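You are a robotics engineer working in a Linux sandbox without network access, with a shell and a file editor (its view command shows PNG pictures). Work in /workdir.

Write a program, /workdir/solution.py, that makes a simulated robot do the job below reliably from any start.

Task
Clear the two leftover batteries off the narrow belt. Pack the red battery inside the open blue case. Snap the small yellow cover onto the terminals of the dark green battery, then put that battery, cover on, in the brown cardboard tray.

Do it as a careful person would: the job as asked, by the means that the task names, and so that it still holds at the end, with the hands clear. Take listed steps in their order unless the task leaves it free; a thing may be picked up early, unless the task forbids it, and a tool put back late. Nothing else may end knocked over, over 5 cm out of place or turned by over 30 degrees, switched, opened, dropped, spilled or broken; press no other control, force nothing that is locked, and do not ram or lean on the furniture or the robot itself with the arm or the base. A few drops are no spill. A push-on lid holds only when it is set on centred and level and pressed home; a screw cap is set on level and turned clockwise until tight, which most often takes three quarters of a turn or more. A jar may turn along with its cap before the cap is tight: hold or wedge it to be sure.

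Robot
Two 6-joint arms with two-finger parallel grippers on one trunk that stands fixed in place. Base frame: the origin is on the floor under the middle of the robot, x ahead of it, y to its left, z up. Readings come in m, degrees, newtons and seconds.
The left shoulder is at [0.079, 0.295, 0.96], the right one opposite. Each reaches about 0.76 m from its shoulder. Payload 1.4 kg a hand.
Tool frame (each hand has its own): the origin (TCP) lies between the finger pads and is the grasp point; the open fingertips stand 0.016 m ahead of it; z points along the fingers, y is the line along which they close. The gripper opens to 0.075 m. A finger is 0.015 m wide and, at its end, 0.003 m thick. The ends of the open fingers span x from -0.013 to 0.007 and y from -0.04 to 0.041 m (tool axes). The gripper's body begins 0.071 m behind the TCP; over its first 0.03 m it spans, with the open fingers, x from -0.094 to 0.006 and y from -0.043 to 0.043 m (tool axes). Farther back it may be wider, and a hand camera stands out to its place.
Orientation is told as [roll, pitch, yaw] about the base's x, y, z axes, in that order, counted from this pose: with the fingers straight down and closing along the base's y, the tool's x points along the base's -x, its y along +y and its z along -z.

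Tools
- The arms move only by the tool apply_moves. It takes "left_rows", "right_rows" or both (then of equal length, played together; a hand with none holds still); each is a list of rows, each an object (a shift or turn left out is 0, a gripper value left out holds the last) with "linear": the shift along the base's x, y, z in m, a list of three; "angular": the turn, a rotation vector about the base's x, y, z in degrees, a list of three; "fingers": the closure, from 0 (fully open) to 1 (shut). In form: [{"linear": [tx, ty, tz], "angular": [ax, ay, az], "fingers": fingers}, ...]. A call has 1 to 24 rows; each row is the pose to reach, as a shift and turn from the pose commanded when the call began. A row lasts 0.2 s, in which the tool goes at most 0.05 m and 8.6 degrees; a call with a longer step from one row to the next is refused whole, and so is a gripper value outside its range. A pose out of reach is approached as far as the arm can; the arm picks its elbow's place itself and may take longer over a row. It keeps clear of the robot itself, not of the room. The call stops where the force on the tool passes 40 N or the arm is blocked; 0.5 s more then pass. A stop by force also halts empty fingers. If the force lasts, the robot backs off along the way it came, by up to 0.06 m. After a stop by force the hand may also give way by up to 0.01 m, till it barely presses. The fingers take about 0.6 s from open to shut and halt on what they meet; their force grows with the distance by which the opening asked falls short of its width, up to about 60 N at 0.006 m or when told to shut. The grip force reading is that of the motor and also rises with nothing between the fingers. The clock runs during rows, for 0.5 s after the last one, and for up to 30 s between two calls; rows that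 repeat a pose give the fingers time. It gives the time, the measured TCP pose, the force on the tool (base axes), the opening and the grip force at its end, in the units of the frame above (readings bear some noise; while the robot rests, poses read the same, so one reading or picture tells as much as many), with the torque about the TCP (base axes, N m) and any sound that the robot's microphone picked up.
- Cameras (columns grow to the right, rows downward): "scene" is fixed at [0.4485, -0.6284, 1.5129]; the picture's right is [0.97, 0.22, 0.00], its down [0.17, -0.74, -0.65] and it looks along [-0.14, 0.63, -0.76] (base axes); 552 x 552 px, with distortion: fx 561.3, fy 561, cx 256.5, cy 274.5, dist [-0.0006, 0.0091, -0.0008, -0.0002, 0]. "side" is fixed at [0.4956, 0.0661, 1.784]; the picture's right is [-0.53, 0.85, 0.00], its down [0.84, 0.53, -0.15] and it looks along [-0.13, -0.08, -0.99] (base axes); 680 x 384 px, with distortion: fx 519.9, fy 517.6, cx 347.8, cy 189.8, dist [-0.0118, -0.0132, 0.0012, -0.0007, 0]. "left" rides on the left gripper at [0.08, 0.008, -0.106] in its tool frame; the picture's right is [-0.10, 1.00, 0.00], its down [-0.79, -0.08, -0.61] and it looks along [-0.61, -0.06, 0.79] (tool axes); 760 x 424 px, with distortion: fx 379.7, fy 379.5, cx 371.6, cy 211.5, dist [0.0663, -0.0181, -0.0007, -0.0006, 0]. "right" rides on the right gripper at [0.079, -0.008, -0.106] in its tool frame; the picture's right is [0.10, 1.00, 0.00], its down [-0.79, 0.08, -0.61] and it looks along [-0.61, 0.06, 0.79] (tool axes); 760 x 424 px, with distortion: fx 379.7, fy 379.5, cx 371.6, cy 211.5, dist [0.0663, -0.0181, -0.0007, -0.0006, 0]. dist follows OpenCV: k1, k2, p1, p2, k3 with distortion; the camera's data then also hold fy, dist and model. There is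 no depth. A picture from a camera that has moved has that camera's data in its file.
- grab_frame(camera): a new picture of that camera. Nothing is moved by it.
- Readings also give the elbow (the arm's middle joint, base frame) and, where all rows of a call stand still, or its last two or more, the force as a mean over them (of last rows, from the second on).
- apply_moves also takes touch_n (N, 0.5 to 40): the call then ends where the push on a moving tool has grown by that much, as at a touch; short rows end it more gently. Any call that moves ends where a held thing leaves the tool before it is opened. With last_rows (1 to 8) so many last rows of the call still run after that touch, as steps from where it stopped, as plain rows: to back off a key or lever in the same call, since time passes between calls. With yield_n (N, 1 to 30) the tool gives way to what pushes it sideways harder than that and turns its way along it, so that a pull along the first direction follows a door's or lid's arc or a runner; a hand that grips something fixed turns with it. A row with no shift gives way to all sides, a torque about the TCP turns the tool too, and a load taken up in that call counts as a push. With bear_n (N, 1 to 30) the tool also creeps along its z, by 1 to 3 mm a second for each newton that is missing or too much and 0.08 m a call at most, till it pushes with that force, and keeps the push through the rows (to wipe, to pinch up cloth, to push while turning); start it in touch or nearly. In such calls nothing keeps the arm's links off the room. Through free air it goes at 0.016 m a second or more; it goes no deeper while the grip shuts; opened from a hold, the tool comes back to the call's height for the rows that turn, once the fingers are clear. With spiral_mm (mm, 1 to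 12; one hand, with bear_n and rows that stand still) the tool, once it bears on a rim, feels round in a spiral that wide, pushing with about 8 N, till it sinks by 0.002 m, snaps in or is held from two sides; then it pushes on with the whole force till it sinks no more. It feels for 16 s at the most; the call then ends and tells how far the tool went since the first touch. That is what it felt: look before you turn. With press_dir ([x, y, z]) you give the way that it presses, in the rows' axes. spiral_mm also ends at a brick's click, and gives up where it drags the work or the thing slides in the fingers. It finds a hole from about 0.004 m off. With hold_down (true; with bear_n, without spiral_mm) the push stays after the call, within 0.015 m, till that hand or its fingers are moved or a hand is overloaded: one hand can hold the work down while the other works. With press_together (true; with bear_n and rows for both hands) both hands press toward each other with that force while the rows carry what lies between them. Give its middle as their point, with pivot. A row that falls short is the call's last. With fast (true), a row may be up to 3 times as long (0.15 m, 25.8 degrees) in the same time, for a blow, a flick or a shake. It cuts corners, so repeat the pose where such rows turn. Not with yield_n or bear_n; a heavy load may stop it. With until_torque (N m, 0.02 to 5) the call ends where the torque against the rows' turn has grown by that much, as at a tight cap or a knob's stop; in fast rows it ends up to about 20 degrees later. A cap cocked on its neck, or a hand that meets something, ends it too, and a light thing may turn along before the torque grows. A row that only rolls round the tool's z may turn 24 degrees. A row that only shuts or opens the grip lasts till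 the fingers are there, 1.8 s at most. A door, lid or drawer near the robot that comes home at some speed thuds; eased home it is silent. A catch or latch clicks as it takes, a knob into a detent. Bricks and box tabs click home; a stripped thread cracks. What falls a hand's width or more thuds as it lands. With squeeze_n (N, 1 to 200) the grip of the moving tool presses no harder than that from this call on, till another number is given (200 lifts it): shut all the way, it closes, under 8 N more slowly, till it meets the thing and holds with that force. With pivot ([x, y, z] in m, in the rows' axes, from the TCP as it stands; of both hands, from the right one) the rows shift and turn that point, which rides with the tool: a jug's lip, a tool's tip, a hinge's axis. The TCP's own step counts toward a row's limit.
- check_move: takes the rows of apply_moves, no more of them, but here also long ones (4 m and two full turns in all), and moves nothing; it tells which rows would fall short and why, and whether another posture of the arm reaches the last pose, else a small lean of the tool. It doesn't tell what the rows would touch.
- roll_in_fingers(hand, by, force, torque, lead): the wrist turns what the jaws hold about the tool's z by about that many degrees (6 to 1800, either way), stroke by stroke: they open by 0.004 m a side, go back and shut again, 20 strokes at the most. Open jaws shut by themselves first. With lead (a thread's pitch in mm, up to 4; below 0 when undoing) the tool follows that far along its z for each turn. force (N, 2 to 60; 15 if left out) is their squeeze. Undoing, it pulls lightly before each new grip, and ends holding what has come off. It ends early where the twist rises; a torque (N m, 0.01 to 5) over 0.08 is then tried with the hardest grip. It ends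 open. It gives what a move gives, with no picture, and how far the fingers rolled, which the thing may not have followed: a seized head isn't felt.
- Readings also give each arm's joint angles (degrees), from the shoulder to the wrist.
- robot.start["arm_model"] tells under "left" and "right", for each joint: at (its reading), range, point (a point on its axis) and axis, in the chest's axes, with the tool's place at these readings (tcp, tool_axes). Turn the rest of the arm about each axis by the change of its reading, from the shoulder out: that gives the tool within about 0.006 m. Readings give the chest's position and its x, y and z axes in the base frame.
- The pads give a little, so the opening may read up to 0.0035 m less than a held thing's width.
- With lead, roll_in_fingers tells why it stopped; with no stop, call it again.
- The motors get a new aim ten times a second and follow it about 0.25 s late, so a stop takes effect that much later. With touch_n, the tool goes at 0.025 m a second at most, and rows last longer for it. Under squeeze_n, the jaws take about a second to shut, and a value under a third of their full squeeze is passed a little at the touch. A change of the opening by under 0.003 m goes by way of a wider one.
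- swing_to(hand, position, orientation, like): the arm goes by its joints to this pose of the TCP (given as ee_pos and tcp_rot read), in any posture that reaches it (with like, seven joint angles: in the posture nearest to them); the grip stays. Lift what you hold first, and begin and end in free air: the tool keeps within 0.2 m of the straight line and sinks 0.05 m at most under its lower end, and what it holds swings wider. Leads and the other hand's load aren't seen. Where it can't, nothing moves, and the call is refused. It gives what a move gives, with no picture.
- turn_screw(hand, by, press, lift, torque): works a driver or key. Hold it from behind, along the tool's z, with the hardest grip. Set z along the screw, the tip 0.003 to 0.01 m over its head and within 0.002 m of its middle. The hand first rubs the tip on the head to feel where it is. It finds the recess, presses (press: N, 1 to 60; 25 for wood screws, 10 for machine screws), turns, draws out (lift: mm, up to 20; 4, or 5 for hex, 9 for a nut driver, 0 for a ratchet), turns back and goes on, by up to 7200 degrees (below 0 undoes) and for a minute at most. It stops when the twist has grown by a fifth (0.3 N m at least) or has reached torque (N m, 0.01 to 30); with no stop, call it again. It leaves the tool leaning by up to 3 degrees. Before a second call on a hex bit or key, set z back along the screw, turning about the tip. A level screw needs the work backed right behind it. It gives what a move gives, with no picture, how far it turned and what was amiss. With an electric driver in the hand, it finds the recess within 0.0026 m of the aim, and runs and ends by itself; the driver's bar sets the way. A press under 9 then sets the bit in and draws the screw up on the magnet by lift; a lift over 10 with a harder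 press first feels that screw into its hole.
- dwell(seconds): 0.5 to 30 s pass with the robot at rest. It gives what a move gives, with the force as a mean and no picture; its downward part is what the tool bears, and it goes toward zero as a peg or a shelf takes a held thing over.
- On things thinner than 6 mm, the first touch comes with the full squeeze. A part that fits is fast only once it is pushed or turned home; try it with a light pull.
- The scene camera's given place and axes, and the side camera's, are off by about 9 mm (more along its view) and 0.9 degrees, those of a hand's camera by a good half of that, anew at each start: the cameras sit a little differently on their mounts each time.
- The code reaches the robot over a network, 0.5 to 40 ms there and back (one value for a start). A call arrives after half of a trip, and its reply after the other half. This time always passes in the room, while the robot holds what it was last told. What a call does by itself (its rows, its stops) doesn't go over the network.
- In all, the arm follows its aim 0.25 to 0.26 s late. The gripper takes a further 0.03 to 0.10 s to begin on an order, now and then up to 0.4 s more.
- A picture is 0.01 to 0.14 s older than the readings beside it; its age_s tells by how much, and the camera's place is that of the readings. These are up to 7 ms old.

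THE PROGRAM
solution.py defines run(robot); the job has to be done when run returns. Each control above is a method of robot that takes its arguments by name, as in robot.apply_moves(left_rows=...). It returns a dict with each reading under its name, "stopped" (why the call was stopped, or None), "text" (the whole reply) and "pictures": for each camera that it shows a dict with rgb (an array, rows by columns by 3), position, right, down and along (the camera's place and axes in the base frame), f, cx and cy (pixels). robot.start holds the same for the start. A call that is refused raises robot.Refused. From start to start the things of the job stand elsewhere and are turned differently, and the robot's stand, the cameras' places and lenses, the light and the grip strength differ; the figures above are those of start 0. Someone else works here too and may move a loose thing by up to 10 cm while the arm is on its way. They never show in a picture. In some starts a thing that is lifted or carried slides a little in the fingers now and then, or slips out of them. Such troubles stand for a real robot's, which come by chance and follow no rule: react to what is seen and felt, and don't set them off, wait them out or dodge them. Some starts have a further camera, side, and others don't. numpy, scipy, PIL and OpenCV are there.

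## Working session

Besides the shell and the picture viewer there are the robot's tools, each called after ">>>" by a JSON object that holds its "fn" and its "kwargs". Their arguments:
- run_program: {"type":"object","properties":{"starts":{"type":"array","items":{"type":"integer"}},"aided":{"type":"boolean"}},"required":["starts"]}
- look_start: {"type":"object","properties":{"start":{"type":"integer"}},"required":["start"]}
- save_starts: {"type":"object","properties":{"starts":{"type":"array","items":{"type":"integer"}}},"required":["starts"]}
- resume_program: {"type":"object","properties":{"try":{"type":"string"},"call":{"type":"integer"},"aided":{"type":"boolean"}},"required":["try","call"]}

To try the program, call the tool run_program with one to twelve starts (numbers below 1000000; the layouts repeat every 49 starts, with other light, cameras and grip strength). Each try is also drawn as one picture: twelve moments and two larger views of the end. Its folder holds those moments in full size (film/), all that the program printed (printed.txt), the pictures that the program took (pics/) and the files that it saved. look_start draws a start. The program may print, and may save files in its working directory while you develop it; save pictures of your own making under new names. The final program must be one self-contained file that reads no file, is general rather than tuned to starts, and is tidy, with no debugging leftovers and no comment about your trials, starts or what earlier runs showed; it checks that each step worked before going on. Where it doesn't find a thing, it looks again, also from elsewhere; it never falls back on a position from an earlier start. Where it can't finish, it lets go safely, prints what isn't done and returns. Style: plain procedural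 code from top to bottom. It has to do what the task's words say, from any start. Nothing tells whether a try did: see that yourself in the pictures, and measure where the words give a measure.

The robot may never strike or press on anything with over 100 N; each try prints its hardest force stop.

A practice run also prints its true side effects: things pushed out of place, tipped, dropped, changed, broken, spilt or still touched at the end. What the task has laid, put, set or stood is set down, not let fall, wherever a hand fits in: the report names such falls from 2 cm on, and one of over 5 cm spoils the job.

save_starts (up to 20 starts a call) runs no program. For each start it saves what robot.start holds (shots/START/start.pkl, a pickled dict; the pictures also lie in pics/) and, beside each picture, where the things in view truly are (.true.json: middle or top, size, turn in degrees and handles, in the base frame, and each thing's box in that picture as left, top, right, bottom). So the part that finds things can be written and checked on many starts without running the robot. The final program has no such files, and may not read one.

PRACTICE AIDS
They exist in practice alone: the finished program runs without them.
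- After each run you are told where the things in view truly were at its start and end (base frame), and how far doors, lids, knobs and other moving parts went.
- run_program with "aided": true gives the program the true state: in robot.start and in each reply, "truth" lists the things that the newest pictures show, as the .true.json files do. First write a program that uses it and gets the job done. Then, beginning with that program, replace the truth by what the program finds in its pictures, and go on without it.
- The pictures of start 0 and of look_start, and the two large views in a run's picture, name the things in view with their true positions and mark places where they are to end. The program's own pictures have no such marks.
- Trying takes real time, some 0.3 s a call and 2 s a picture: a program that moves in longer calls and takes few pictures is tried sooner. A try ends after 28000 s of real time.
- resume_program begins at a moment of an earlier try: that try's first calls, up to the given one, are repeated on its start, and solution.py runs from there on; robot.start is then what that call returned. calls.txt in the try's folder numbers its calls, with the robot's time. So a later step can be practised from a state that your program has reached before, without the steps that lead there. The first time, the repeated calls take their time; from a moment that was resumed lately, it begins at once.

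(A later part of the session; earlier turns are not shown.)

```bash
cd /workdir; cat src/c_vision.py
```

```text
# ---------------------------------------------------------------- seeing

def project(view, points):
    """The pixels of points that are given in the camera's frame."""
    depth = np.maximum(points[..., 2], 0.01)
    x, y = points[..., 0] / depth, points[..., 1] / depth
    k1, k2, p1, p2, k3 = view["dist"]
    r2 = np.minimum(x * x + y * y, 2)
    swell = 1 + r2 * (k1 + r2 * (k2 + r2 * k3)) + 2 * (p1 * y + p2 * x)
    return np.stack([view["f"] * (x * swell + p2 * r2) + view["cx"],
                     view["fy"] * (y * swell + p1 * r2) + view["cy"]], -1)


def sample(image, pixels, order=0):
    return map_coordinates(image, [pixels[..., 1], pixels[..., 0]], order=order)


def shrunk(mask, margin):
    return cv2.erode(np.uint8(mask), np.ones((2 * margin + 1,) * 2, np.uint8)) > 0


def silhouette(view, pose, parts, margin=0):
    """The pixels that convex parts cover, at a pose in the camera's frame."""
    mask = np.zeros(view["rgb"].shape[:2], np.uint8)
    for part in parts:
        pixels = np.clip(project(view, carried(pose, part)), -9999, 9999)
        cv2.fillConvexPoly(mask, cv2.convexHull(pixels.round().astype(np.int32)), 1)
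    return ~shrunk(mask == 0, margin)


def finger_outlines(hand):
    return [(FINGER + Y * ARM[hand]["opening"] / 2) * [1, side, 1] for side in (1, -1)]


def past_the_hand(view):
    """The pixels that the hand does not hide."""
    parts = []
    for finger in finger_outlines(view["hand"]):
        parts += [finger[1:], np.vstack([finger[[0, 1, 6]], finger[[0, 6]] - 0.02 * Z])]
    parts += [prism(100, 200, -75, -71) - 46 * MM * X, prism(100, 110, -75, -61) - 43 * MM * X]
    return ~silhouette(view, expected(view["hand"], "fingers")[0], parts, 3)


def prepare(hand, picture):
    """A picture balanced so that the belt is white, and the pixels in each thing's colour."""
    view = {"fy": picture["f"], "dist": np.zeros(5), **picture, "hand": hand}
    rgb = picture["rgb"].astype(np.float32)
    belt = grid(np.linspace(0.38, 0.8, 85), np.linspace(-0.45, 0.4, 121), [BELT_Z])
    pixels = project(view, carried(inv(camera_pose(hand)), belt))
    colours = np.stack([sample(rgb[..., channel], pixels) for channel in range(3)], -1)
    colours = np.vstack([colours[colours.min(1) > 0], rgb[::60, ::60].reshape(-1, 3) + 1])
    colours = colours[colours.min(1) >= 0.8 * np.percentile(colours.min(1), 92)]
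    white = np.median(colours, 0)
    ARM[hand]["tints"].append(white / white.mean())
    view["rgb"] = rgb / (np.median(ARM[hand]["tints"], 0) * white.mean())
    smooth = cv2.GaussianBlur(view["rgb"], (0, 0), 1.1)
    red, green, blue = cv2.split(smooth)
    hue, vivid, bright = cv2.split(cv2.cvtColor(smooth, cv2.COLOR_RGB2HSV))
    colour = view["colour"] = {
        "tray": (abs(hue - 29) < 9) & (vivid > 0.35),
        "case": (abs(hue - 217) < 12) & (vivid > 0.4),
        "cover": (abs(hue - 48) < 8) & (vivid > 0.5) & (bright > 0.15),
        "green": (abs(hue - 138) < 30) & (vivid > 0.12) & (vivid * bright > 0.035),
        "red": (red - green > np.minimum(0.028, 0.008 + 0.05 * bright)) & (blue - green > 0.3 * (green - red))
        & (red > blue - 0.01),
    }
    dark = (bright < 0.5) & ~colour["tray"] & ~colour["case"] & ~colour["green"]
    greenish = colour["green"] | (green - np.maximum(red, blue) > 0.015) & (bright < 0.7)
    view["inside"] = dict(colour, green=greenish, red=colour["red"] | dark, gap=dark, fingers=dark)
    view["belt"] = (vivid < 0.16) & (bright > 0.5) & ~colour["red"]
    view["channels"], view["mouth"] = (red, green, blue), {name: np.zeros(dark.shape, bool) for name in RIM}
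    return view


def peer_into(view, box):
    """A container's light tints its battery: in there, all that lacks the container's colour counts as that."""
    colour, (red, green, blue) = view["colour"], view["channels"]
    top = SHAPE[box][0][:, 2].max() / MM
    mouth = silhouette(view, expected(view["hand"], box)[0], [prism(*INSIDE[box][0] * 2 / MM, top, top)])
    lining = mouth & colour[box] & view["clear"]
    if lining.sum() < 100 + 0.4 * (mouth & view["clear"]).sum():
        return
    if box == "case":
        name, plain = "red", (blue - red < 0.45 * np.median((blue - red)[lining])) & ~colour["green"]
    else:
        warmth = (red - green) / (red + green + 0.01)
        name, plain = "green", warmth < 0.65 * np.median(warmth[lining])
    colour[name][mouth] = view["inside"][name][mouth] = (plain & ~colour["cover"])[mouth]
    colour[box][mouth] &= ~plain[mouth]
    view["mouth"][name] = mouth


def outline(view, name, pose, parts):
    """Points along a thing's rim in its own frame, the rim's way there, and the points per edge."""
    edges = []
    if name == "fingers":
        first, second = finger_outlines(view["hand"])
        for finger in (first, second[::-1]):
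            edges += [(a, b, []) for a, b in zip(finger, finger[1:])]
    else:
        rays = [carried(pose, part) @ view["camera"][:3, :3].T for part in parts]
        flat = [(ray[:, :2] / np.maximum(-ray[:, 2:], MM) * 1000).astype(np.float32) for ray in rays]
        hulls = [cv2.convexHull(corners, returnPoints=False)[:, 0] for corners in flat]
        for index in range(len(parts) if name == "cover" else 1):
            others = [project(view, carried(pose, part[hull])).astype(np.float32)
                      for part, hull in zip(parts, hulls) if part is not parts[index]]
            corners = parts[index][hulls[index]]
            edges += [(a, b, others) for a, b in zip(corners, np.roll(corners, -1, 0))]
    rows = []
    for a, b, others in edges:
        ends = carried(pose, np.array([a, b]))
        length = view["f"] * norm(np.subtract(*(ends / norm(ends, axis=1, keepdims=True))))
        if length > 6:
            count = min(int(length / 3), 40)
            points = a + np.linspace(2.5 / length, 1 - 2.5 / length, count)[:, None] * (b - a)
            for point, pixel in zip(points, project(view, carried(pose, points)).tolist()):
                if all(cv2.pointPolygonTest(other, pixel, True) < -1.5 for other in others):
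                    rows.append(np.r_[point, (b - a) / norm(b - a), count])
    rows = np.reshape(rows, (-1, 7))
    if name in HOME:    # a battery's glossy side mirrors the belt when it is seen edge on
        eye, half = inv(pose)[:2, 3], parts[0][:, :2].max(0)
        edge_on = abs((abs(eye) - half) / norm(pose[:3, 3]) - 0.11) < 0.11
        rows = rows[~(edge_on & (np.sign(eye) * rows[:, :2] > half - MM)).any(1)]
    return rows[:, :3], rows[:, 3:6], rows[:, 6]


def find_rim(view, name, mix, pixels, normals, window):
    """How far along each normal the picture shows the thing's rim, and whether it does."""
    steps = np.arange(-np.ceil(window) - 3, np.ceil(window) + 3.1, 0.5)
    line = pixels[:, None] + normals[:, None] * steps[:, None]
    beside = normals[:, None, ::-1] * [1, -1]
    colours = [cv2.remap(view["rgb"], np.float32(line + side * beside), None, cv2.INTER_LINEAR) for side in (-1, 0, 1)]
    fall = -2 * gaussian_filter1d(np.mean(colours, 0) @ mix, 1.6, axis=1, order=1)
    inside, clear = sample(view["inside"][name], line), sample(view["clear"], line)
    beyond = ~sample(view["colour"].get(name, view["inside"][name]), line)
    score = fall * (fall >= np.roll(fall, 1, 1)) * (fall >= np.roll(fall, -1, 1)) * (fall > 0.025)
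    score *= (np.roll(inside, 3, 1) | np.roll(inside, 6, 1)) & np.roll(beyond, -6, 1)
    score *= np.roll(clear, 3, 1) & np.roll(clear, -3, 1) & (abs(steps) <= window)
    best = np.clip((score / (1 + (steps / window) ** 2)).argmax(1), 1, len(steps) - 2)
    rows = np.arange(len(best))
    before, peak, after = (fall[rows, best + side] for side in (-1, 0, 1))
    between = 0.25 * (before - after) / np.minimum(before - 2 * peak + after, -1e-9)
    return steps[best] + np.clip(between, -0.5, 0.5), score[rows, best] > 0


def fit(view, name, start, doubt, window):
    """Fit a thing's outline to the picture, from a pose in the camera's frame with this covariance."""
    backdrop = view["colour"]["case"] if name == "red" else (view["channels"][2] < 0.33) & ~view["colour"]["cover"]
    place = view["camera"] @ start
    parts = [carried(inv(place), np.maximum(carried(place, part), [-9, -9, BELT_Z + BELT_NAP]))
             for part in SHAPE.get(name, [])]
    open_to_view = unhidden(view, name)
    pose = start
    for window in np.geomspace(window, 2.5, 5 + int(window / 7)):
        points, ways, counts = outline(view, name, pose, parts)
        pixels = project(view, carried(pose, points))
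        ways = project(view, carried(pose, points + 1e-5 * ways)) - pixels
        normals = ways[:, ::-1] * [-1, 1] / (norm(ways, axis=1, keepdims=True) + 1e-12)
        shown = sample(view["clear"], pixels) & sample(open_to_view, pixels - 3 * normals)
        if shown.sum() < 8:
            return None
        points, normals, counts, pixels = points[shown], normals[shown], counts[shown], pixels[shown]
        mix, halo, roughness = (DARK_RIM if sample(backdrop, pixels + 3 * normals).mean() > 0.15 else RIM)[name]
        offsets, found = find_rim(view, name, mix, pixels, normals, window)
        rim = pixels + normals * (offsets - halo)[:, None]
        blur = np.hypot(0.15, roughness * view["f"] / carried(pose, points)[:, 2])
        for scale in (0.6, 0.3, 0.2):
            poses = nudged(pose, np.vstack([np.zeros(6), 1e-6 * np.eye(6)]))
            misses = ((project(view, carried(poses, points)) - rim) * normals).sum(-1)
            miss, effect = misses[0], (misses[1:] - misses[0]) / 1e-6
            trust = found / (0.3**2 + counts * blur**2 / 2) / (1 + (miss / (scale * window + blur)) ** 2) ** 2
            weight, slope = effect * trust @ effect.T, effect * trust @ miss
            sighting = {"pose": pose, "weight": weight, "slope": slope}
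            pose = nudged(pose, -inv(np.eye(6) + doubt @ weight) @ (doubt @ slope + difference(pose, start)))
    matched = found & (abs(miss) < 1 + 2 * blur)
    overlap = 1.0
    if name in view["colour"]:
        shape = silhouette(view, pose, parts) & open_to_view
        touched = np.any([patch for patch in view["patches"] if (shape & patch).sum() > 0.1 * patch.sum()], 0)
        overlap = (shape & touched).sum() / max((shape | touched).sum(), 1)
    return dict(sighting, score=matched.mean() * overlap, shown=shown.mean())


def unhidden(view, name):
    """The pixels in which neither the hand nor another thing may stand in front of this one."""
    others = np.any([mask for other, mask in view["colour"].items() if other not in (name, "red")], 0)
    return view["clear"] & (~shrunk(others, 1) | shrunk(view["mouth"][name] & ~view["colour"]["cover"], 2))


def hidden(view, name):
    """Whether something stands in front of nearly all of the place where a thing is expected."""
    shape = silhouette(view, expected(view["hand"], name)[0], SHAPE[name])
    return (shape & unhidden(view, name)).sum() < 0.3 * shape.sum()


def colour_shows(view, name):
    """Whether the picture has a small thing's colour where that is expected."""
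    if name not in ANCHOR or name not in ("red", "green", "cover"):
        return False
    pose = expected(view["hand"], name)[0]
    shape = silhouette(view, pose, SHAPE[name]) & unhidden(view, name)
    about = silhouette(view, pose, SHAPE[name], int(2 * MM * view["f"] / norm(pose[:3, 3]))) & view["clear"]
    return view["inside"][name][about].sum() > 0.5 * shape.sum() + 30


def patches(view, name):
    """The largest patches in a thing's colour, with the holes that print and glare leave filled."""
    if name not in view["colour"]:
        return []
    mask = np.uint8(view["colour"][name] & view["clear"])
    mask = cv2.morphologyEx(mask, cv2.MORPH_OPEN, np.ones((3, 3), np.uint8))
    bridge = int(9 * MM * view["f"] / max(view["camera"][2, 3] - BELT_Z, 0.12))
    _, groups = cv2.connectedComponents(cv2.dilate(mask, np.ones((bridge, bridge), np.uint8)))
    groups *= mask
    filled = []
    for group in 1 + np.argsort(-np.bincount(groups.ravel())[1:])[:5]:
        hull = cv2.convexHull(cv2.findNonZero(np.uint8(groups == group)))
        filled.append(cv2.fillConvexPoly(np.zeros_like(mask), hull, 1).astype(bool))
    open_to_view = unhidden(view, name) | (mask > 0)
    return [patch & open_to_view for patch in filled]


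def floor_under(name, point):
    """The height of what a thing at this point would stand on."""
    for box, (half, floor) in INSIDE.items():
        if name not in INSIDE and box in ANCHOR and (abs(carried(inv(pose_of(box)), point)[0, :2]) < half).all():
            return BELT_Z + floor
    return BELT_Z


def belt_middle():
    """Roughly how far ahead the narrow belt runs, going by the things on it."""
    return np.median([pose_of(name)[0, 3] for name in ANCHOR] or [0.5])


def gap_guesses(view):
    """The pose of the longest dark slit that runs between two belts behind the things, if there is one."""
    lines = shift(grid(belt_middle() + np.arange(0, 0.2, 0.002), [0], [BELT_Z + BELT_NAP]))
    lines = lines[:, None] @ turn(Z, np.arange(-10, 11) * DEG)
    pixels = project(view, carried(inv(view["camera"]) @ lines, grid([0], np.linspace(-0.38, 0.38, 100), [0])))
    dark, belt = sample(view["inside"]["gap"] & view["clear"], pixels), sample(view["belt"], pixels)
    slit = (dark & np.roll(belt, 6, 0) & np.roll(belt, -6, 0)).sum(-1)
    return [lines.reshape(-1, 4, 4)[gaussian_filter1d(1.0 * slit, 1.5, 0).argmax()]] if slit.max() > 15 else []


def guesses(view, name):
    """Resting poses at which a thing would cover a patch of its colour, the likeliest first."""
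    eye, to_camera = view["camera"][:3, 3], inv(view["camera"])
    corners = np.vstack(SHAPE[name])
    size = np.sort(np.ptp(corners, axis=0))
    cell = norm(size) / 24
    cells = grid(np.arange(-32, 33), np.arange(-32, 33), [0]) * cell
    votes = np.float32(2 * np.any(view["patches"], 0) - 1) * unhidden(view, name)
    ranked = []
    for patch in view["patches"]:
        rows, columns = np.nonzero(patch)
        ray = view["camera"][:3, :3] @ [columns.mean() - view["cx"], rows.mean() - view["cy"], view["f"]]
        scale = (BELT_Z + size[0] / 2 - eye[2]) / min(ray[2], -1)
        middle = eye + scale * ray
        if len(rows) * scale**2 < 0.2 * size[0] * size[2] or not (0.3 < middle[0] < 0.85 and abs(middle[1]) < 0.6):
            continue
        evidence = sample(votes, project(view, carried(to_camera, middle + cells)), 1).reshape(65, 65)
        for rest in RESTS[name]:
            poses = shift(middle) @ turn(Z, np.arange(0, 180, 10) * DEG) @ rest
            trials = []
            for pose in resting(name, poses, floor_under(name, middle)):
                rays = carried(pose, corners) - eye
                shadow = (eye + rays * (middle[2] - eye[2]) / np.minimum(rays[:, 2:], -MM) - middle) / cell
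                stencil = np.zeros((65, 65), np.float32)
                cv2.fillConvexPoly(stencil, cv2.convexHull(np.int32((shadow[:, 1::-1] + 32) * 16)), 1, shift=4)
                cover = cv2.filter2D(evidence, -1, stencil, borderType=cv2.BORDER_CONSTANT)
                trials.append((cover.max(), shift(cells[cover.argmax()]) @ pose))
            scores = np.array([score for score, _ in trials])
            peaks = np.flatnonzero((scores >= np.roll(scores, 1)) & (scores > np.roll(scores, -1)))
            ranked += [trials[peak] for peak in peaks[np.argsort(-scores[peaks])[:2]]]
    return [pose for score, pose in sorted(ranked, key=lambda trial: -trial[0])[:6] if score > 30]


def standing_doubt(name):
    """How well a thing's pose is known from the mere fact that it rests somewhere."""
    tilt, height = {"green": (1.0, 0.3), "red": (1, 0.6), "cover": (0.3, 0.2), "gap": (0.02, 0.1)}.get(name, (0.3, 0.5))
    return spread(tilt, 0.05 if name == "gap" else 60, 100, height) * ([1, 1, 1, 1, 0, 1] if name == "gap" else 1)


def search(view, name):
    """The best fit of a thing anywhere in the picture, if it is convincing."""
    known = snapshot()
    before = pose_of(name) if name in ANCHOR else UPRIGHT
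    in_place = name in FOUND - FALLEN and colour_shows(view, name) or name == "cover" and capped()
    best, least = None, 0.7 if in_place else 0.43 if name in FALLEN else 0.5
    for guess in gap_guesses(view) if name == "gap" else guesses(view, name):
        usual = np.allclose(guess[2, :3], RESTS[name][0][2, :3], atol=0.1)
        if usual and np.trace(guess[:3, :3] @ before[:3, :3].T) < 1:
            guess = nudged(guess, np.r_[np.pi * Z, 0, 0, 0])
        believe(name, guess, standing_doubt(name) * [1, 1, 0.2, 0.1, 0.1, 1])
        pose, effect = expected(view["hand"], name)
        window = np.clip(0.1 * norm(np.ptp(SHAPE[name][0], axis=0)) * view["f"] / norm(pose[:3, 3]), 5, 20)
        sighting = fit(view, name, pose, effect @ COVARIANCE @ effect.T, window)
        elsewhere = norm(guess[:2, 3] - before[:2, 3]) > 30 * MM and not in_place
        enough = 0.15 if name == "gap" else 0.45 if usual and (elsewhere or name in INSIDE) else 0.75
        if sighting and sighting["shown"] > enough:
            sighting["score"] -= 0 if usual or name in FALLEN else 0.1
            if sighting["score"] > (best["score"] if best else least):
                best = dict(sighting, guess=shift(guess[:3, 3]) if name == "gap" else guess)
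    restore(known)
    return best


def follow(view, name):
    """Fit a thing near where it is expected."""
    pose, effect = expected(view["hand"], name)
    doubt = effect @ COVARIANCE @ effect.T
    window = 3 + 3 * np.sqrt(doubt[3, 3] + doubt[4, 4]) * view["f"] / norm(pose[:3, 3])
    return fit(view, name, pose, doubt, min(window, 25))


def observe(view, name):
    """Bring what is known of a thing up to date; returns whether the picture shows it."""
    if name == "cover" and capped() and colour_shows(view, name):
        return True
    hand = view["hand"]
    view["camera"] = camera_pose(hand)
    view["patches"] = patches(view, name)
    tracked = name in FOUND or HOLDER.get(name) or name == "fingers"
    near = follow(view, name) if tracked else None
    score = near["score"] if near else 0
    if score < 0.65 and name not in ["fingers"] + load(hand):
        anywhere = search(view, name)
        if anywhere and anywhere["score"] > score + 0.15:
            if name not in FOUND or not fuse(hand, name, anywhere, 25):
                view["puzzling"] |= name in FOUND
                believe(name, anywhere["guess"], standing_doubt(name))
                fuse(hand, name, anywhere, np.inf)
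                loosen(name, standing_doubt(name) * (1 - anywhere["shown"]) / 3)
            return True
    fitted = score > 0.4 and near["shown"] > 0.2
    if fitted and fuse(hand, name, near, 25):
        return True
    view["puzzling"] |= fitted or name in load(hand)
    return tracked and not fitted and colour_shows(view, name)


def tell_ends(view):
    """A toppled green battery has its terminals at the end where its top face and labels break its colour."""
    marks = np.vstack([grid(np.linspace(-9, 9, 7), np.linspace(-5, 5, 4), [21.5]),
                       grid(np.linspace(-9, 9, 7), [-8.3, 8.3], np.linspace(11, 19, 4))]) * MM
    poses = pose_of("green") @ np.array([UPRIGHT, shift(-2.6 * MM * Z) @ turn(X, np.pi)])
    rays = carried(inv(poses), view["camera"][None, :3, 3]) - marks
    facing = np.maximum((rays * np.trunc(marks / SHAPE["green"][0].max(0))).sum(-1) / norm(rays, axis=-1), 0)
    votes = np.where(view["colour"]["green"], -1.0, 1.0) * view["clear"]
    evidence = (facing * sample(votes, project(view, carried(inv(view["camera"]) @ poses, marks)))).sum(1)
    if evidence[1] > evidence[0] + 5:
        believe("green", poses[1], spread(1, 3, 2, 0.5))


def note_clutter(view):
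    """Count the places where the belt looks bare, and those where something unknown darkens it."""
    unexplained = view["clear"].copy()
    for name in ANCHOR:
        unexplained &= ~silhouette(view, expected(view["hand"], name)[0], SHAPE[name], 3) | (name == "gap")
    places = ROOM_CORNER + CELL * grid(*map(np.arange, ROOM_CELLS), [0])
    pixels = project(view, carried(inv(camera_pose(view["hand"])), places)).reshape(*ROOM_CELLS, 2)
    CLUTTER[:] += sample(unexplained * np.where(view["rgb"].min(2) < 0.35, 1.0, -3.0), pixels)


def examine(hand, picture):
    """Learn all that one picture of a hand's camera tells.

    Where it contradicts what was known, the arm is suspected first, and only then the things.
    """
    view = prepare(hand, picture)
    held = load(hand)
    known = snapshot()
    for looseness in (1, 5):
        restore(known)
        forget((hand, "play"), looseness * ARM_DOUBT["play"])
        view.update(puzzling=False, clear=np.ones(view["belt"].shape, bool))
        if held:
            loosen(held[0], looseness * SLIDE[held[0]])
        else:
            observe(view, "fingers")
        view["clear"] = past_the_hand(view)
        view["seen"] = {name for name in held if observe(view, name)}
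        for name in held:
            view["clear"] &= ~silhouette(view, expected(hand, name)[0], SHAPE[name], 2)
        for name in SHAPE:
            if name not in held and observe(view, name):
                view["seen"].add(name)
            if name in INSIDE and name in view["seen"] | FOUND:
                peer_into(view, name)
            if name == "green" and name in view["seen"] - set(held) and toppled(name):
                tell_ends(view)
        if not view["puzzling"]:
            break
    else:
        UPSETS.append("a puzzling picture")
    FOUND.update(view["seen"])
    note_clutter(view)
    return view
```

```bash
cd /workdir; cat src/d_plan.py src/e_move.py
```

```text
# ---------------------------------------------------------------- planning

JOINT_LOW = np.array([-100, -60, -57, -176, -84, -116]) * DEG
JOINT_HIGH = np.array([100, 110, 70, -6, 84, 116]) * DEG
GAPE = 16 * MM      # how much wider than a thing the fingers open to take it
LET_GO = {"red": 7 * MM, "green": GAPE, "cover": GAPE}      # and to leave it
DETOUR = 5          # the cost of setting a thing down on the way
HOVER = {"case": 46 * MM, "tray": 90 * MM, "green": 35 * MM}   # how high over its goal a thing is brought
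YAWS = turn(Z, np.arange(0, 360, 15) * DEG)


class Setback(Exception):
    """A step did not work out; the job goes on from whatever a fresh look shows."""


def hand_at(place, heading, tilt=0.0):
    return shift(place) @ turn(Z, heading) @ turn(Y, -tilt) @ FINGERS_DOWN


def joints_at(hand, tool):
    """The readings at which the tool truly has these poses."""
    return joints_for(hand, inv(stand_error(hand)) @ tool) - joint_errors(hand)


def joint_room(joints):
    """How far the joints are from their limits. The elbow's angle counts half, as it gains little reach there."""
    return (np.minimum(joints - JOINT_LOW, JOINT_HIGH - joints) * [1, 1, 0.5, 1, 1, 1]).min(-1)


def within_reach(hand, tool):
    """The readings for a pose, with the tool leaning outward as far as the reach demands."""
    outward = (tool[:3, 3] - SHOULDER[hand]) * [1, 1, 0]
    leans = np.outer(np.arange(0, 60) * DEG, np.r_[np.cross(outward, Z) / norm(outward), 0, 0, 0])
    joints = joints_at(hand, nudged(tool, leans))
    return joints[np.argmax(np.minimum(joint_room(joints), 0))]


def hand_points(opening):
    """Points all over the lower side of a hand, in its tool frame."""
    points = []
    for back in np.arange(0, 80, 10):
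        for x in np.linspace(-min(6 + 0.9 * back, 80), 7, 2 + back // 15):
            points += [(x, side * (opening / MM / 2 + out), 16 - back)
                       for side in (-1, 1) for out in (0, np.interp(back, [0, 28, 70], [3, 8, 25]))]
    body = grid(np.linspace(-94, 6, 7), np.linspace(-55, 55, 8), [-68])
    camera = CAMERA / MM + grid([-12, 0, 12], [-30, -15, 0, 15, 30], [-12, 12])
    return np.vstack([points, body, camera]) * MM


def free_space(*ignored):
    """The distance from each cell of the room above the belt to the nearest thing."""
    heights = CLUTTER_HEIGHT * cv2.morphologyEx(np.float32(CLUTTER > 0), cv2.MORPH_OPEN, np.ones((7, 7)))
    for name in SHAPE:
        if name in ANCHOR and name != "gap" and name not in ignored and not HOLDER[name]:
            solids = [corners_of(name)]
            if name in INSIDE:
                solids.append(carried(pose_of(name), prism(*INSIDE[name][0] * 2 / MM, 0, 0)) * [1, 1, 0])
            for solid in solids:
                footprint = cv2.convexHull(np.int32((solid - ROOM_CORNER)[:, 1::-1] / CELL * 16))
                cv2.fillConvexPoly(heights, footprint, solid[:, 2].max() - BELT_Z, shift=4)
                cv2.polylines(heights, [footprint], True, solids[0][:, 2].max() - BELT_Z, shift=4)
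    return distance_transform_edt(heights[..., None] <= np.arange(48) * CELL, CELL) - CELL / 2


def clearance(space, poses, points):
    """How near these points come to any thing, at each of the poses."""
    cells = np.rint((carried(poses, points) - ROOM_CORNER) / CELL).astype(int)
    return space[tuple(np.moveaxis(np.clip(cells, 0, np.array(space.shape) - 1), -1, 0))].min(-1)


def awkwardness(hand, tools, opening, space):
    """A cost for working at each tool pose; endless where it is out of reach or in something's way."""
    room = joint_room(joints_at(hand, tools))
    cost = np.full(room.shape, np.inf)
    usable = (room > 1.5 * DEG) & (tools[..., 2, 2] < -0.3)
    tools, points = tools[usable], hand_points(opening)
    room = np.minimum(room[usable], joint_room(joints_at(hand, raised(tools, 30 * MM))))
    gap = np.minimum(clearance(space, tools, points),
                     carried(tools, points[points[:, 2] < -20 * MM])[..., 2].min(-1) - BELT_Z)
    tilt = -np.arcsin(tools[:, 2, 0])
    cost[usable] = (np.where(gap > 2 * MM, 12 * np.exp(-gap / (5 * MM)), np.inf)
                    + 3 * np.exp(-room / (6 * DEG)) + ((tilt - 10 * DEG) / (30 * DEG)) ** 2)
    return cost


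def body_grips(name, pose):
    """The ways to take a resting thing by two sides: tool poses in its frame, and widths.

    A capped battery that stands is taken the narrowest way only, since the fingers would else pry the cover off.
    """
    bottom, top = np.sort(carried(pose, np.vstack(SHAPE[name]))[:, 2])[[0, -1]]
    lowest = bottom + (0 if name == "cover" else 3.5 * MM)
    ends = np.sort(carried(inv(pose_of(name)), corners_of(name)), axis=0)[[0, -1]]
    size, middle, grips, widths = ends[1] - ends[0], carried(pose, ends).mean(0), [], []
    axes = [axis for axis in np.argsort(size) if abs(pose[2, axis]) < 0.3]
    for axis in axes[:1] if load(name) and 2 not in axes else axes:
        for side, tilt in grid([0, np.pi], np.arange(-35, 61, 5) * DEG):
            heading = np.arctan2(-pose[0, axis], pose[1, axis]) + side
            tool = hand_at([*middle[:2], top - 19 * MM], heading, tilt) @ shift(-8 * MM * Z)
            grips.append(inv(pose) @ raised(tool, max(lowest - carried(tool, FINGER)[:, 2].min(), 0)))
            widths.append(size[axis])
    return np.reshape(grips, (-1, 4, 4)), np.array(widths)


def rib_grips(name, pose):
    """The ways to take the cover by its rib, with the fingertips standing on its plate."""
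    rib = SHAPE[name][-1]
    grips = np.array([hand_at(0 * Z, heading, tilt) @ shift([-3 * MM * np.sign(tilt), 0, -13 * MM])
                      for heading, tilt in grid([0, np.pi], np.arange(-30, 46, 5) * DEG)])
    grips = raised(grips, rib[:, 2].min() - carried(grips, FINGER)[..., 2].min(-1, keepdims=True))
    return grips, np.full(len(grips), np.ptp(rib[:, 1]))


def handling(poses, grips, widths, space, gape=GAPE):
    """The cost, by hand, pose and grip, of taking or leaving a thing at these poses."""
    cost = np.zeros((len(HANDS), len(poses), len(grips)))
    for index, hand in enumerate(HANDS):
        for width in set(widths):
            tools = poses[:, None] @ grips[widths == width]
            cost[index][:, widths == width] = awkwardness(hand, tools, width + gape, space)
    return cost + (widths / (45 * MM)) ** 2


def taking_cost(name, ways, space):
    """The cost, by hand and grip, of taking a thing from where it is, with the camera's view of it free."""
    pose = pose_of(name)
    eyes = raised(pose @ ways[0], 20 * MM) @ shift(CAMERA)
    sight = clearance(space, np.eye(4), np.linspace(pose[:3, 3], eyes[:, :3, 3], 60, axis=1))
    return handling(pose[None], *ways, space)[:, 0] + 20 * (sight < 5 * MM)


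def cheapest(poses, costs, count=240):
    order = np.argsort(costs)[:count]
    return poses[order], costs[order]


def belt_spots(name, rest):
    """Poses on the narrow belt, and a cost for crowding other things or the belt's edge there."""
    behind = pose_of("gap")[0, 3]
    places = grid(behind - np.arange(0.03, 0.16, 0.025), np.arange(-0.24, 0.25, 0.03), [0])
    places = [place for place in places if floor_under(name, place) == BELT_Z]
    poses = resting(name, (shift(places)[:, None] @ YAWS @ rest).reshape(-1, 4, 4), BELT_Z)
    gap = clearance(free_space(name), shift(poses[:, :3, 3] * [1, 1, 0]), np.zeros((1, 3)))
    edge = np.exp((behind - 0.155 - poses[:, 0, 3]) / 0.02)
    return poses[gap > 38 * MM], (8 * np.exp(-gap / (20 * MM)) + 0.5 * edge)[gap > 38 * MM]


def berths(name, rest):
    """Poses in a battery's container, and a cost for coming near its walls."""
    box = HOME[name]
    half, floor = INSIDE[box]
    places = grid(*(np.linspace(-1, 1, 5)[:, None] * (half - 22 * MM)).T * 0.85, [0])
    poses = (shift(places)[:, None] @ YAWS @ rest).reshape(-1, 4, 4)
    gap = (half - abs(carried(poses, np.vstack(SHAPE[name]))[..., :2])).min((1, 2))
    heading = np.arctan2(pose_of(box)[1, 0], pose_of(box)[0, 0])
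    poses = resting(name, shift(pose_of(box)[:3, 3]) @ turn(Z, heading) @ poses, BELT_Z + floor)
    return poses[gap > 4 * MM], 12 * np.exp(-gap[gap > 4 * MM] / (0.15 * half[1]))


def seats(batteries):
    """The cover's two poses on the green battery, for each pose of that."""
    return (batteries[..., None, :, :] @ turn(Z, np.array([0, np.pi])) @ SEAT).reshape(-1, 4, 4)


def capping_cost(batteries, *gone):
    """The cost of bringing the cover onto the green battery if that stands at these poses."""
    ways = rib_grips("cover", pose_of("cover"))
    cost = taking_cost("cover", ways, free_space("cover", *gone))[:, None]
    cost = cost + 2 * handling(seats(batteries), *ways, free_space("cover", "green"))
    return cost.min((0, 2)).reshape(-1, 2).min(1)


def onward_cost(name, poses, goals, goal_costs):
    """The cost of bringing a thing in one go from each of these poses to the best goal."""
    ways, space = body_grips(name, poses[0]), free_space(name)
    leaving = (handling(goals, *ways, space, LET_GO[name]) + goal_costs[:, None]).min(1, keepdims=True)
    return (handling(poses, *ways, space) + leaving).min((0, 2))


def turning_cost(tools):
    """A slight preference, by hand, for tool poses that the hand is already over."""
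    misses = np.array([difference(tools, tool_pose(hand)) for hand in HANDS])
    return 1 - np.exp(-norm(misses[..., :3], axis=-1) / (12 * DEG) - norm(misses[..., 3:5], axis=-1) / (20 * MM))


def best_grip(name, ways, goals, goal_costs):
    """The cost, hand, grip and width of the best way to take a thing to one of the goals."""
    pose = pose_of(name)
    grips, widths = ways(name, pose)
    cost = taking_cost(name, (grips, widths), free_space(name, HOLDER[name])) + turning_cost(pose @ grips)
    space = free_space(name, "green") if ways is rib_grips else free_space(name)
    cost += (handling(goals, grips, widths, space, LET_GO[name]) + goal_costs[:, None]).min(1)
    hand, grip = np.unravel_index(cost.argmin(), cost.shape)
    return cost.min(), HANDS[hand], grips[grip], widths[grip]


def best_goal(hand, name, goals, goal_costs, space):
    """The goal at which the hand can best leave what it holds."""
    grip = inv(pose_of(name)) @ tool_pose(hand)
    cost = goal_costs + awkwardness(hand, goals @ grip, ARM[hand]["opening"] + LET_GO[name], space)
    cost += turning_cost(goals @ grip)[HANDS.index(hand)]
    if cost.min() == np.inf:
        raise Setback(f"the {hand} hand reaches no place for the {WORDS[name]}")
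    return goals[cost.argmin()]


def route(hand, goal):
    """Joint angles up from here, across and down to the goal, no higher than is needed."""
    start, space = tool_pose(hand), free_space()
    held = [carried(inv(start), corners_of(name)) for name in load(hand)]
    points = np.vstack([hand_points(ARM[hand]["opening"]), *held])
    for height in np.arange(min(start[2, 3], goal[2, 3], BELT_Z + 0.17), BELT_Z + 0.18, 0.01):
        def lifted(tool):
            return within_reach(hand, raised(tool, max(height - tool[2, 3], 0)))
        across = np.linspace(lifted(start), lifted(goal), 9) + joint_errors(hand)
        across = np.array([lifted(tool) for tool in stand_error(hand) @ frames(hand, across)[-1]])
        swept = frames(hand, np.linspace(across[:-1], across[1:], 5) + joint_errors(hand))[-1]
        if clearance(space, stand_error(hand) @ swept, points).min() > 14 * MM:
            break
    return [*across, within_reach(hand, goal)]


# ---------------------------------------------------------------- moving

PARKED = {"left": hand_at([0.3, 0.36, 0.98], 0), "right": hand_at([0.3, -0.36, 0.98], 0)}


def play(robot, hand, rows, **options):
    reply = robot.apply_moves(**{hand + "_rows": rows}, **options)
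    take_readings(reply)
    if reply["stopped"] or "out of reach" in reply["text"]:
        for arm in ARM.values() if reply["stopped"] else [ARM[hand]]:
            arm["aim"] = arm["joints"]
        ARM[hand]["stopped"] = True
        raise Setback(reply["stopped"] or f"the {hand} arm fell short")


def renew_aim(robot, hand):
    """After a stop, command the arm to the pose it stands at, so that its commanded pose is known again."""
    reply = robot.dwell(seconds=0.5)
    ARM[hand]["stopped"] = False
    take_readings(robot.swing_to(hand=hand, position=reply[hand + "_ee_pos"], orientation=reply[hand + "_tcp_rot"],
                                 like=reply[hand + "_joint angles"]))
    ARM[hand]["aim"] = joints_for(hand, read_pose(reply, hand))


def command(robot, hand, aims, stride, pause=1):
    """Lead the commanded pose through these joint angles, by at most stride a row."""
    arm = ARM[hand]
    aims = np.vstack([arm["aim"], aims])
    aims = np.linspace(aims[:-1], aims[1:], 6, axis=1).reshape(-1, 6)
    tools = frames(hand, aims)[-1]
    steps = difference(tools[1:], tools[:-1])
    rows = np.r_[0, np.cumsum(np.maximum(norm(steps[:, 3:], axis=1) / stride, norm(steps[:, :3], axis=1) / (7 * DEG)))]
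    marks = np.r_[np.linspace(0, rows[-1], int(rows[-1]) + 2)[1:], np.full(pause, rows[-1])]
    aims = np.transpose([np.interp(marks, rows, angles) for angles in aims.T])
    for first in range(0, len(aims), 24):
        steps = difference(frames(hand, aims[first:first + 24])[-1], frames(hand, arm["aim"])[-1])
        play(robot, hand, [{"linear": step[3:].tolist(), "angular": (step[:3] / DEG).tolist()} for step in steps])
        arm["aim"] = aims[first + len(steps) - 1]


def drive(robot, hand, path, stride, pause=1):
    """Bring the joints along a path, commanding them ahead by as much as friction holds them back."""
    arm = ARM[hand]
    if joint_room(np.array(path)).min() < -2.5 * DEG:
        raise Setback(f"the {hand} arm cannot reach that far")
    path = np.vstack([arm["joints"], path])
    lead, aims = arm["aim"] - arm["joints"], []
    for joints, step in zip(path[1:], np.diff(path, axis=0)):
        slack = np.maximum(FRICTION_LAG - np.sign(step) * (lead + DROOP), 0)
        lead = lead + np.sign(step) * slack * (1 - np.exp(-abs(step) / FRICTION_LAG))
        aims.append(joints + lead)
    command(robot, hand, aims, stride, pause)


def straight(robot, hand, goal):
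    start = tool_pose(hand)
    step = difference(goal, start)
    parts = np.linspace(0, 1, 2 + int(norm(step[3:]) / (4 * MM)))[1:]
    drive(robot, hand, [within_reach(hand, nudged(start, part * step)) for part in parts], 10 * MM)


def lift(robot, hand, height):
    straight(robot, hand, raised(tool_pose(hand), height))


def travel(robot, hand, goal):
    """Go to a pose in free air, with the other hand out of the way."""
    for other in HANDS:
        if other != hand:
            park(robot, other)
    drive(robot, hand, route(hand, goal), (20 if load(hand) else 30) * MM, 2)


def park(robot, hand):
    if norm(difference(PARKED[hand], tool_pose(hand))[3:]) > 50 * MM:
        drive(robot, hand, route(hand, PARKED[hand]), 30 * MM)


def steer(robot, hand, step):
    """Turn and shift the tool a little. The elbow rests, so that each other joint has a direction of its own."""
    joints = ARM[hand]["joints"]
    tools = frames(hand, joints + joint_errors(hand) + 1e-6 * np.diag([1, 1, 0, 1, 1, 1]))[-1]
    worth = np.array([0.02, 0.02, 0.02, 1, 1, 1])
    change = np.linalg.lstsq((difference(tools, tools[2]) * worth).T / 1e-6, step * worth, rcond=1e-6)[0]
    drive(robot, hand, [joints + change], 4 * MM)


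def press(robot, hand, force):
    """Bear straight down with about this force, and with none to the sides."""
    poses = frames(hand, ARM[hand]["joints"] + joint_errors(hand))
    lead = torques(poses, (poses[-1] @ shift(20 * MM * Z))[:3, 3], -force * Z) / STIFFNESS
    lead[1] += FRICTION_LAG[1] * (force > 0)
    command(robot, hand, [ARM[hand]["joints"] + lead], 6 * MM)


def borne(hand):
    """Whether the shoulder trails its command by more than friction accounts for."""
    return ARM[hand]["aim"][1] - ARM[hand]["joints"][1] > 1.6 * DEG


def lower_to(robot, hand, goal, tolerance):
    """Come down to a pose inside a funnel, unless something bears the hand before that."""
    if tool_pose(hand)[2, 3] - goal[2, 3] > 13 * MM and not borne(hand):
        straight(robot, hand, raised(goal, 5 * MM))
    for _ in range(20):
        miss = difference(goal, tool_pose(hand))
        aside, above = norm(miss[3:5]), -miss[5]
        if aside < tolerance and above < tolerance or borne(hand):
            return
        sink = np.clip(0.7 * above - 2 * max(aside - tolerance, 0), 0, 5 * MM)
        steer(robot, hand, np.r_[0.4 * miss[:3], 0.7 * miss[3:5], -sink])


def touch_down(robot, hand, goal):
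    """Creep down, over a goal, till the hand sinks no further under a light push."""
    force = 0
    for _ in range(40):
        before = tool_pose(hand)
        if force:
            press(robot, hand, force)
        else:
            steer(robot, hand, np.r_[0, 0, 0, np.clip(0.6 * difference(goal, before)[3:5], -MM, MM), -1.5 * MM])
        force = force + 1 if before[2, 3] - tool_pose(hand)[2, 3] < (0.5 + 0.3 * force) * MM else 0
        if force > 2:
            return
    raise Setback(f"the {hand} hand feels nothing under it")


def set_fingers(robot, hand, opening):
    if abs(opening - ARM[hand]["opening"]) > 2 * MM:
        play(robot, hand, [{"fingers": float(np.clip(1 - opening / FULL_OPENING, 0, 1))}] * 3, squeeze_n=45)
```

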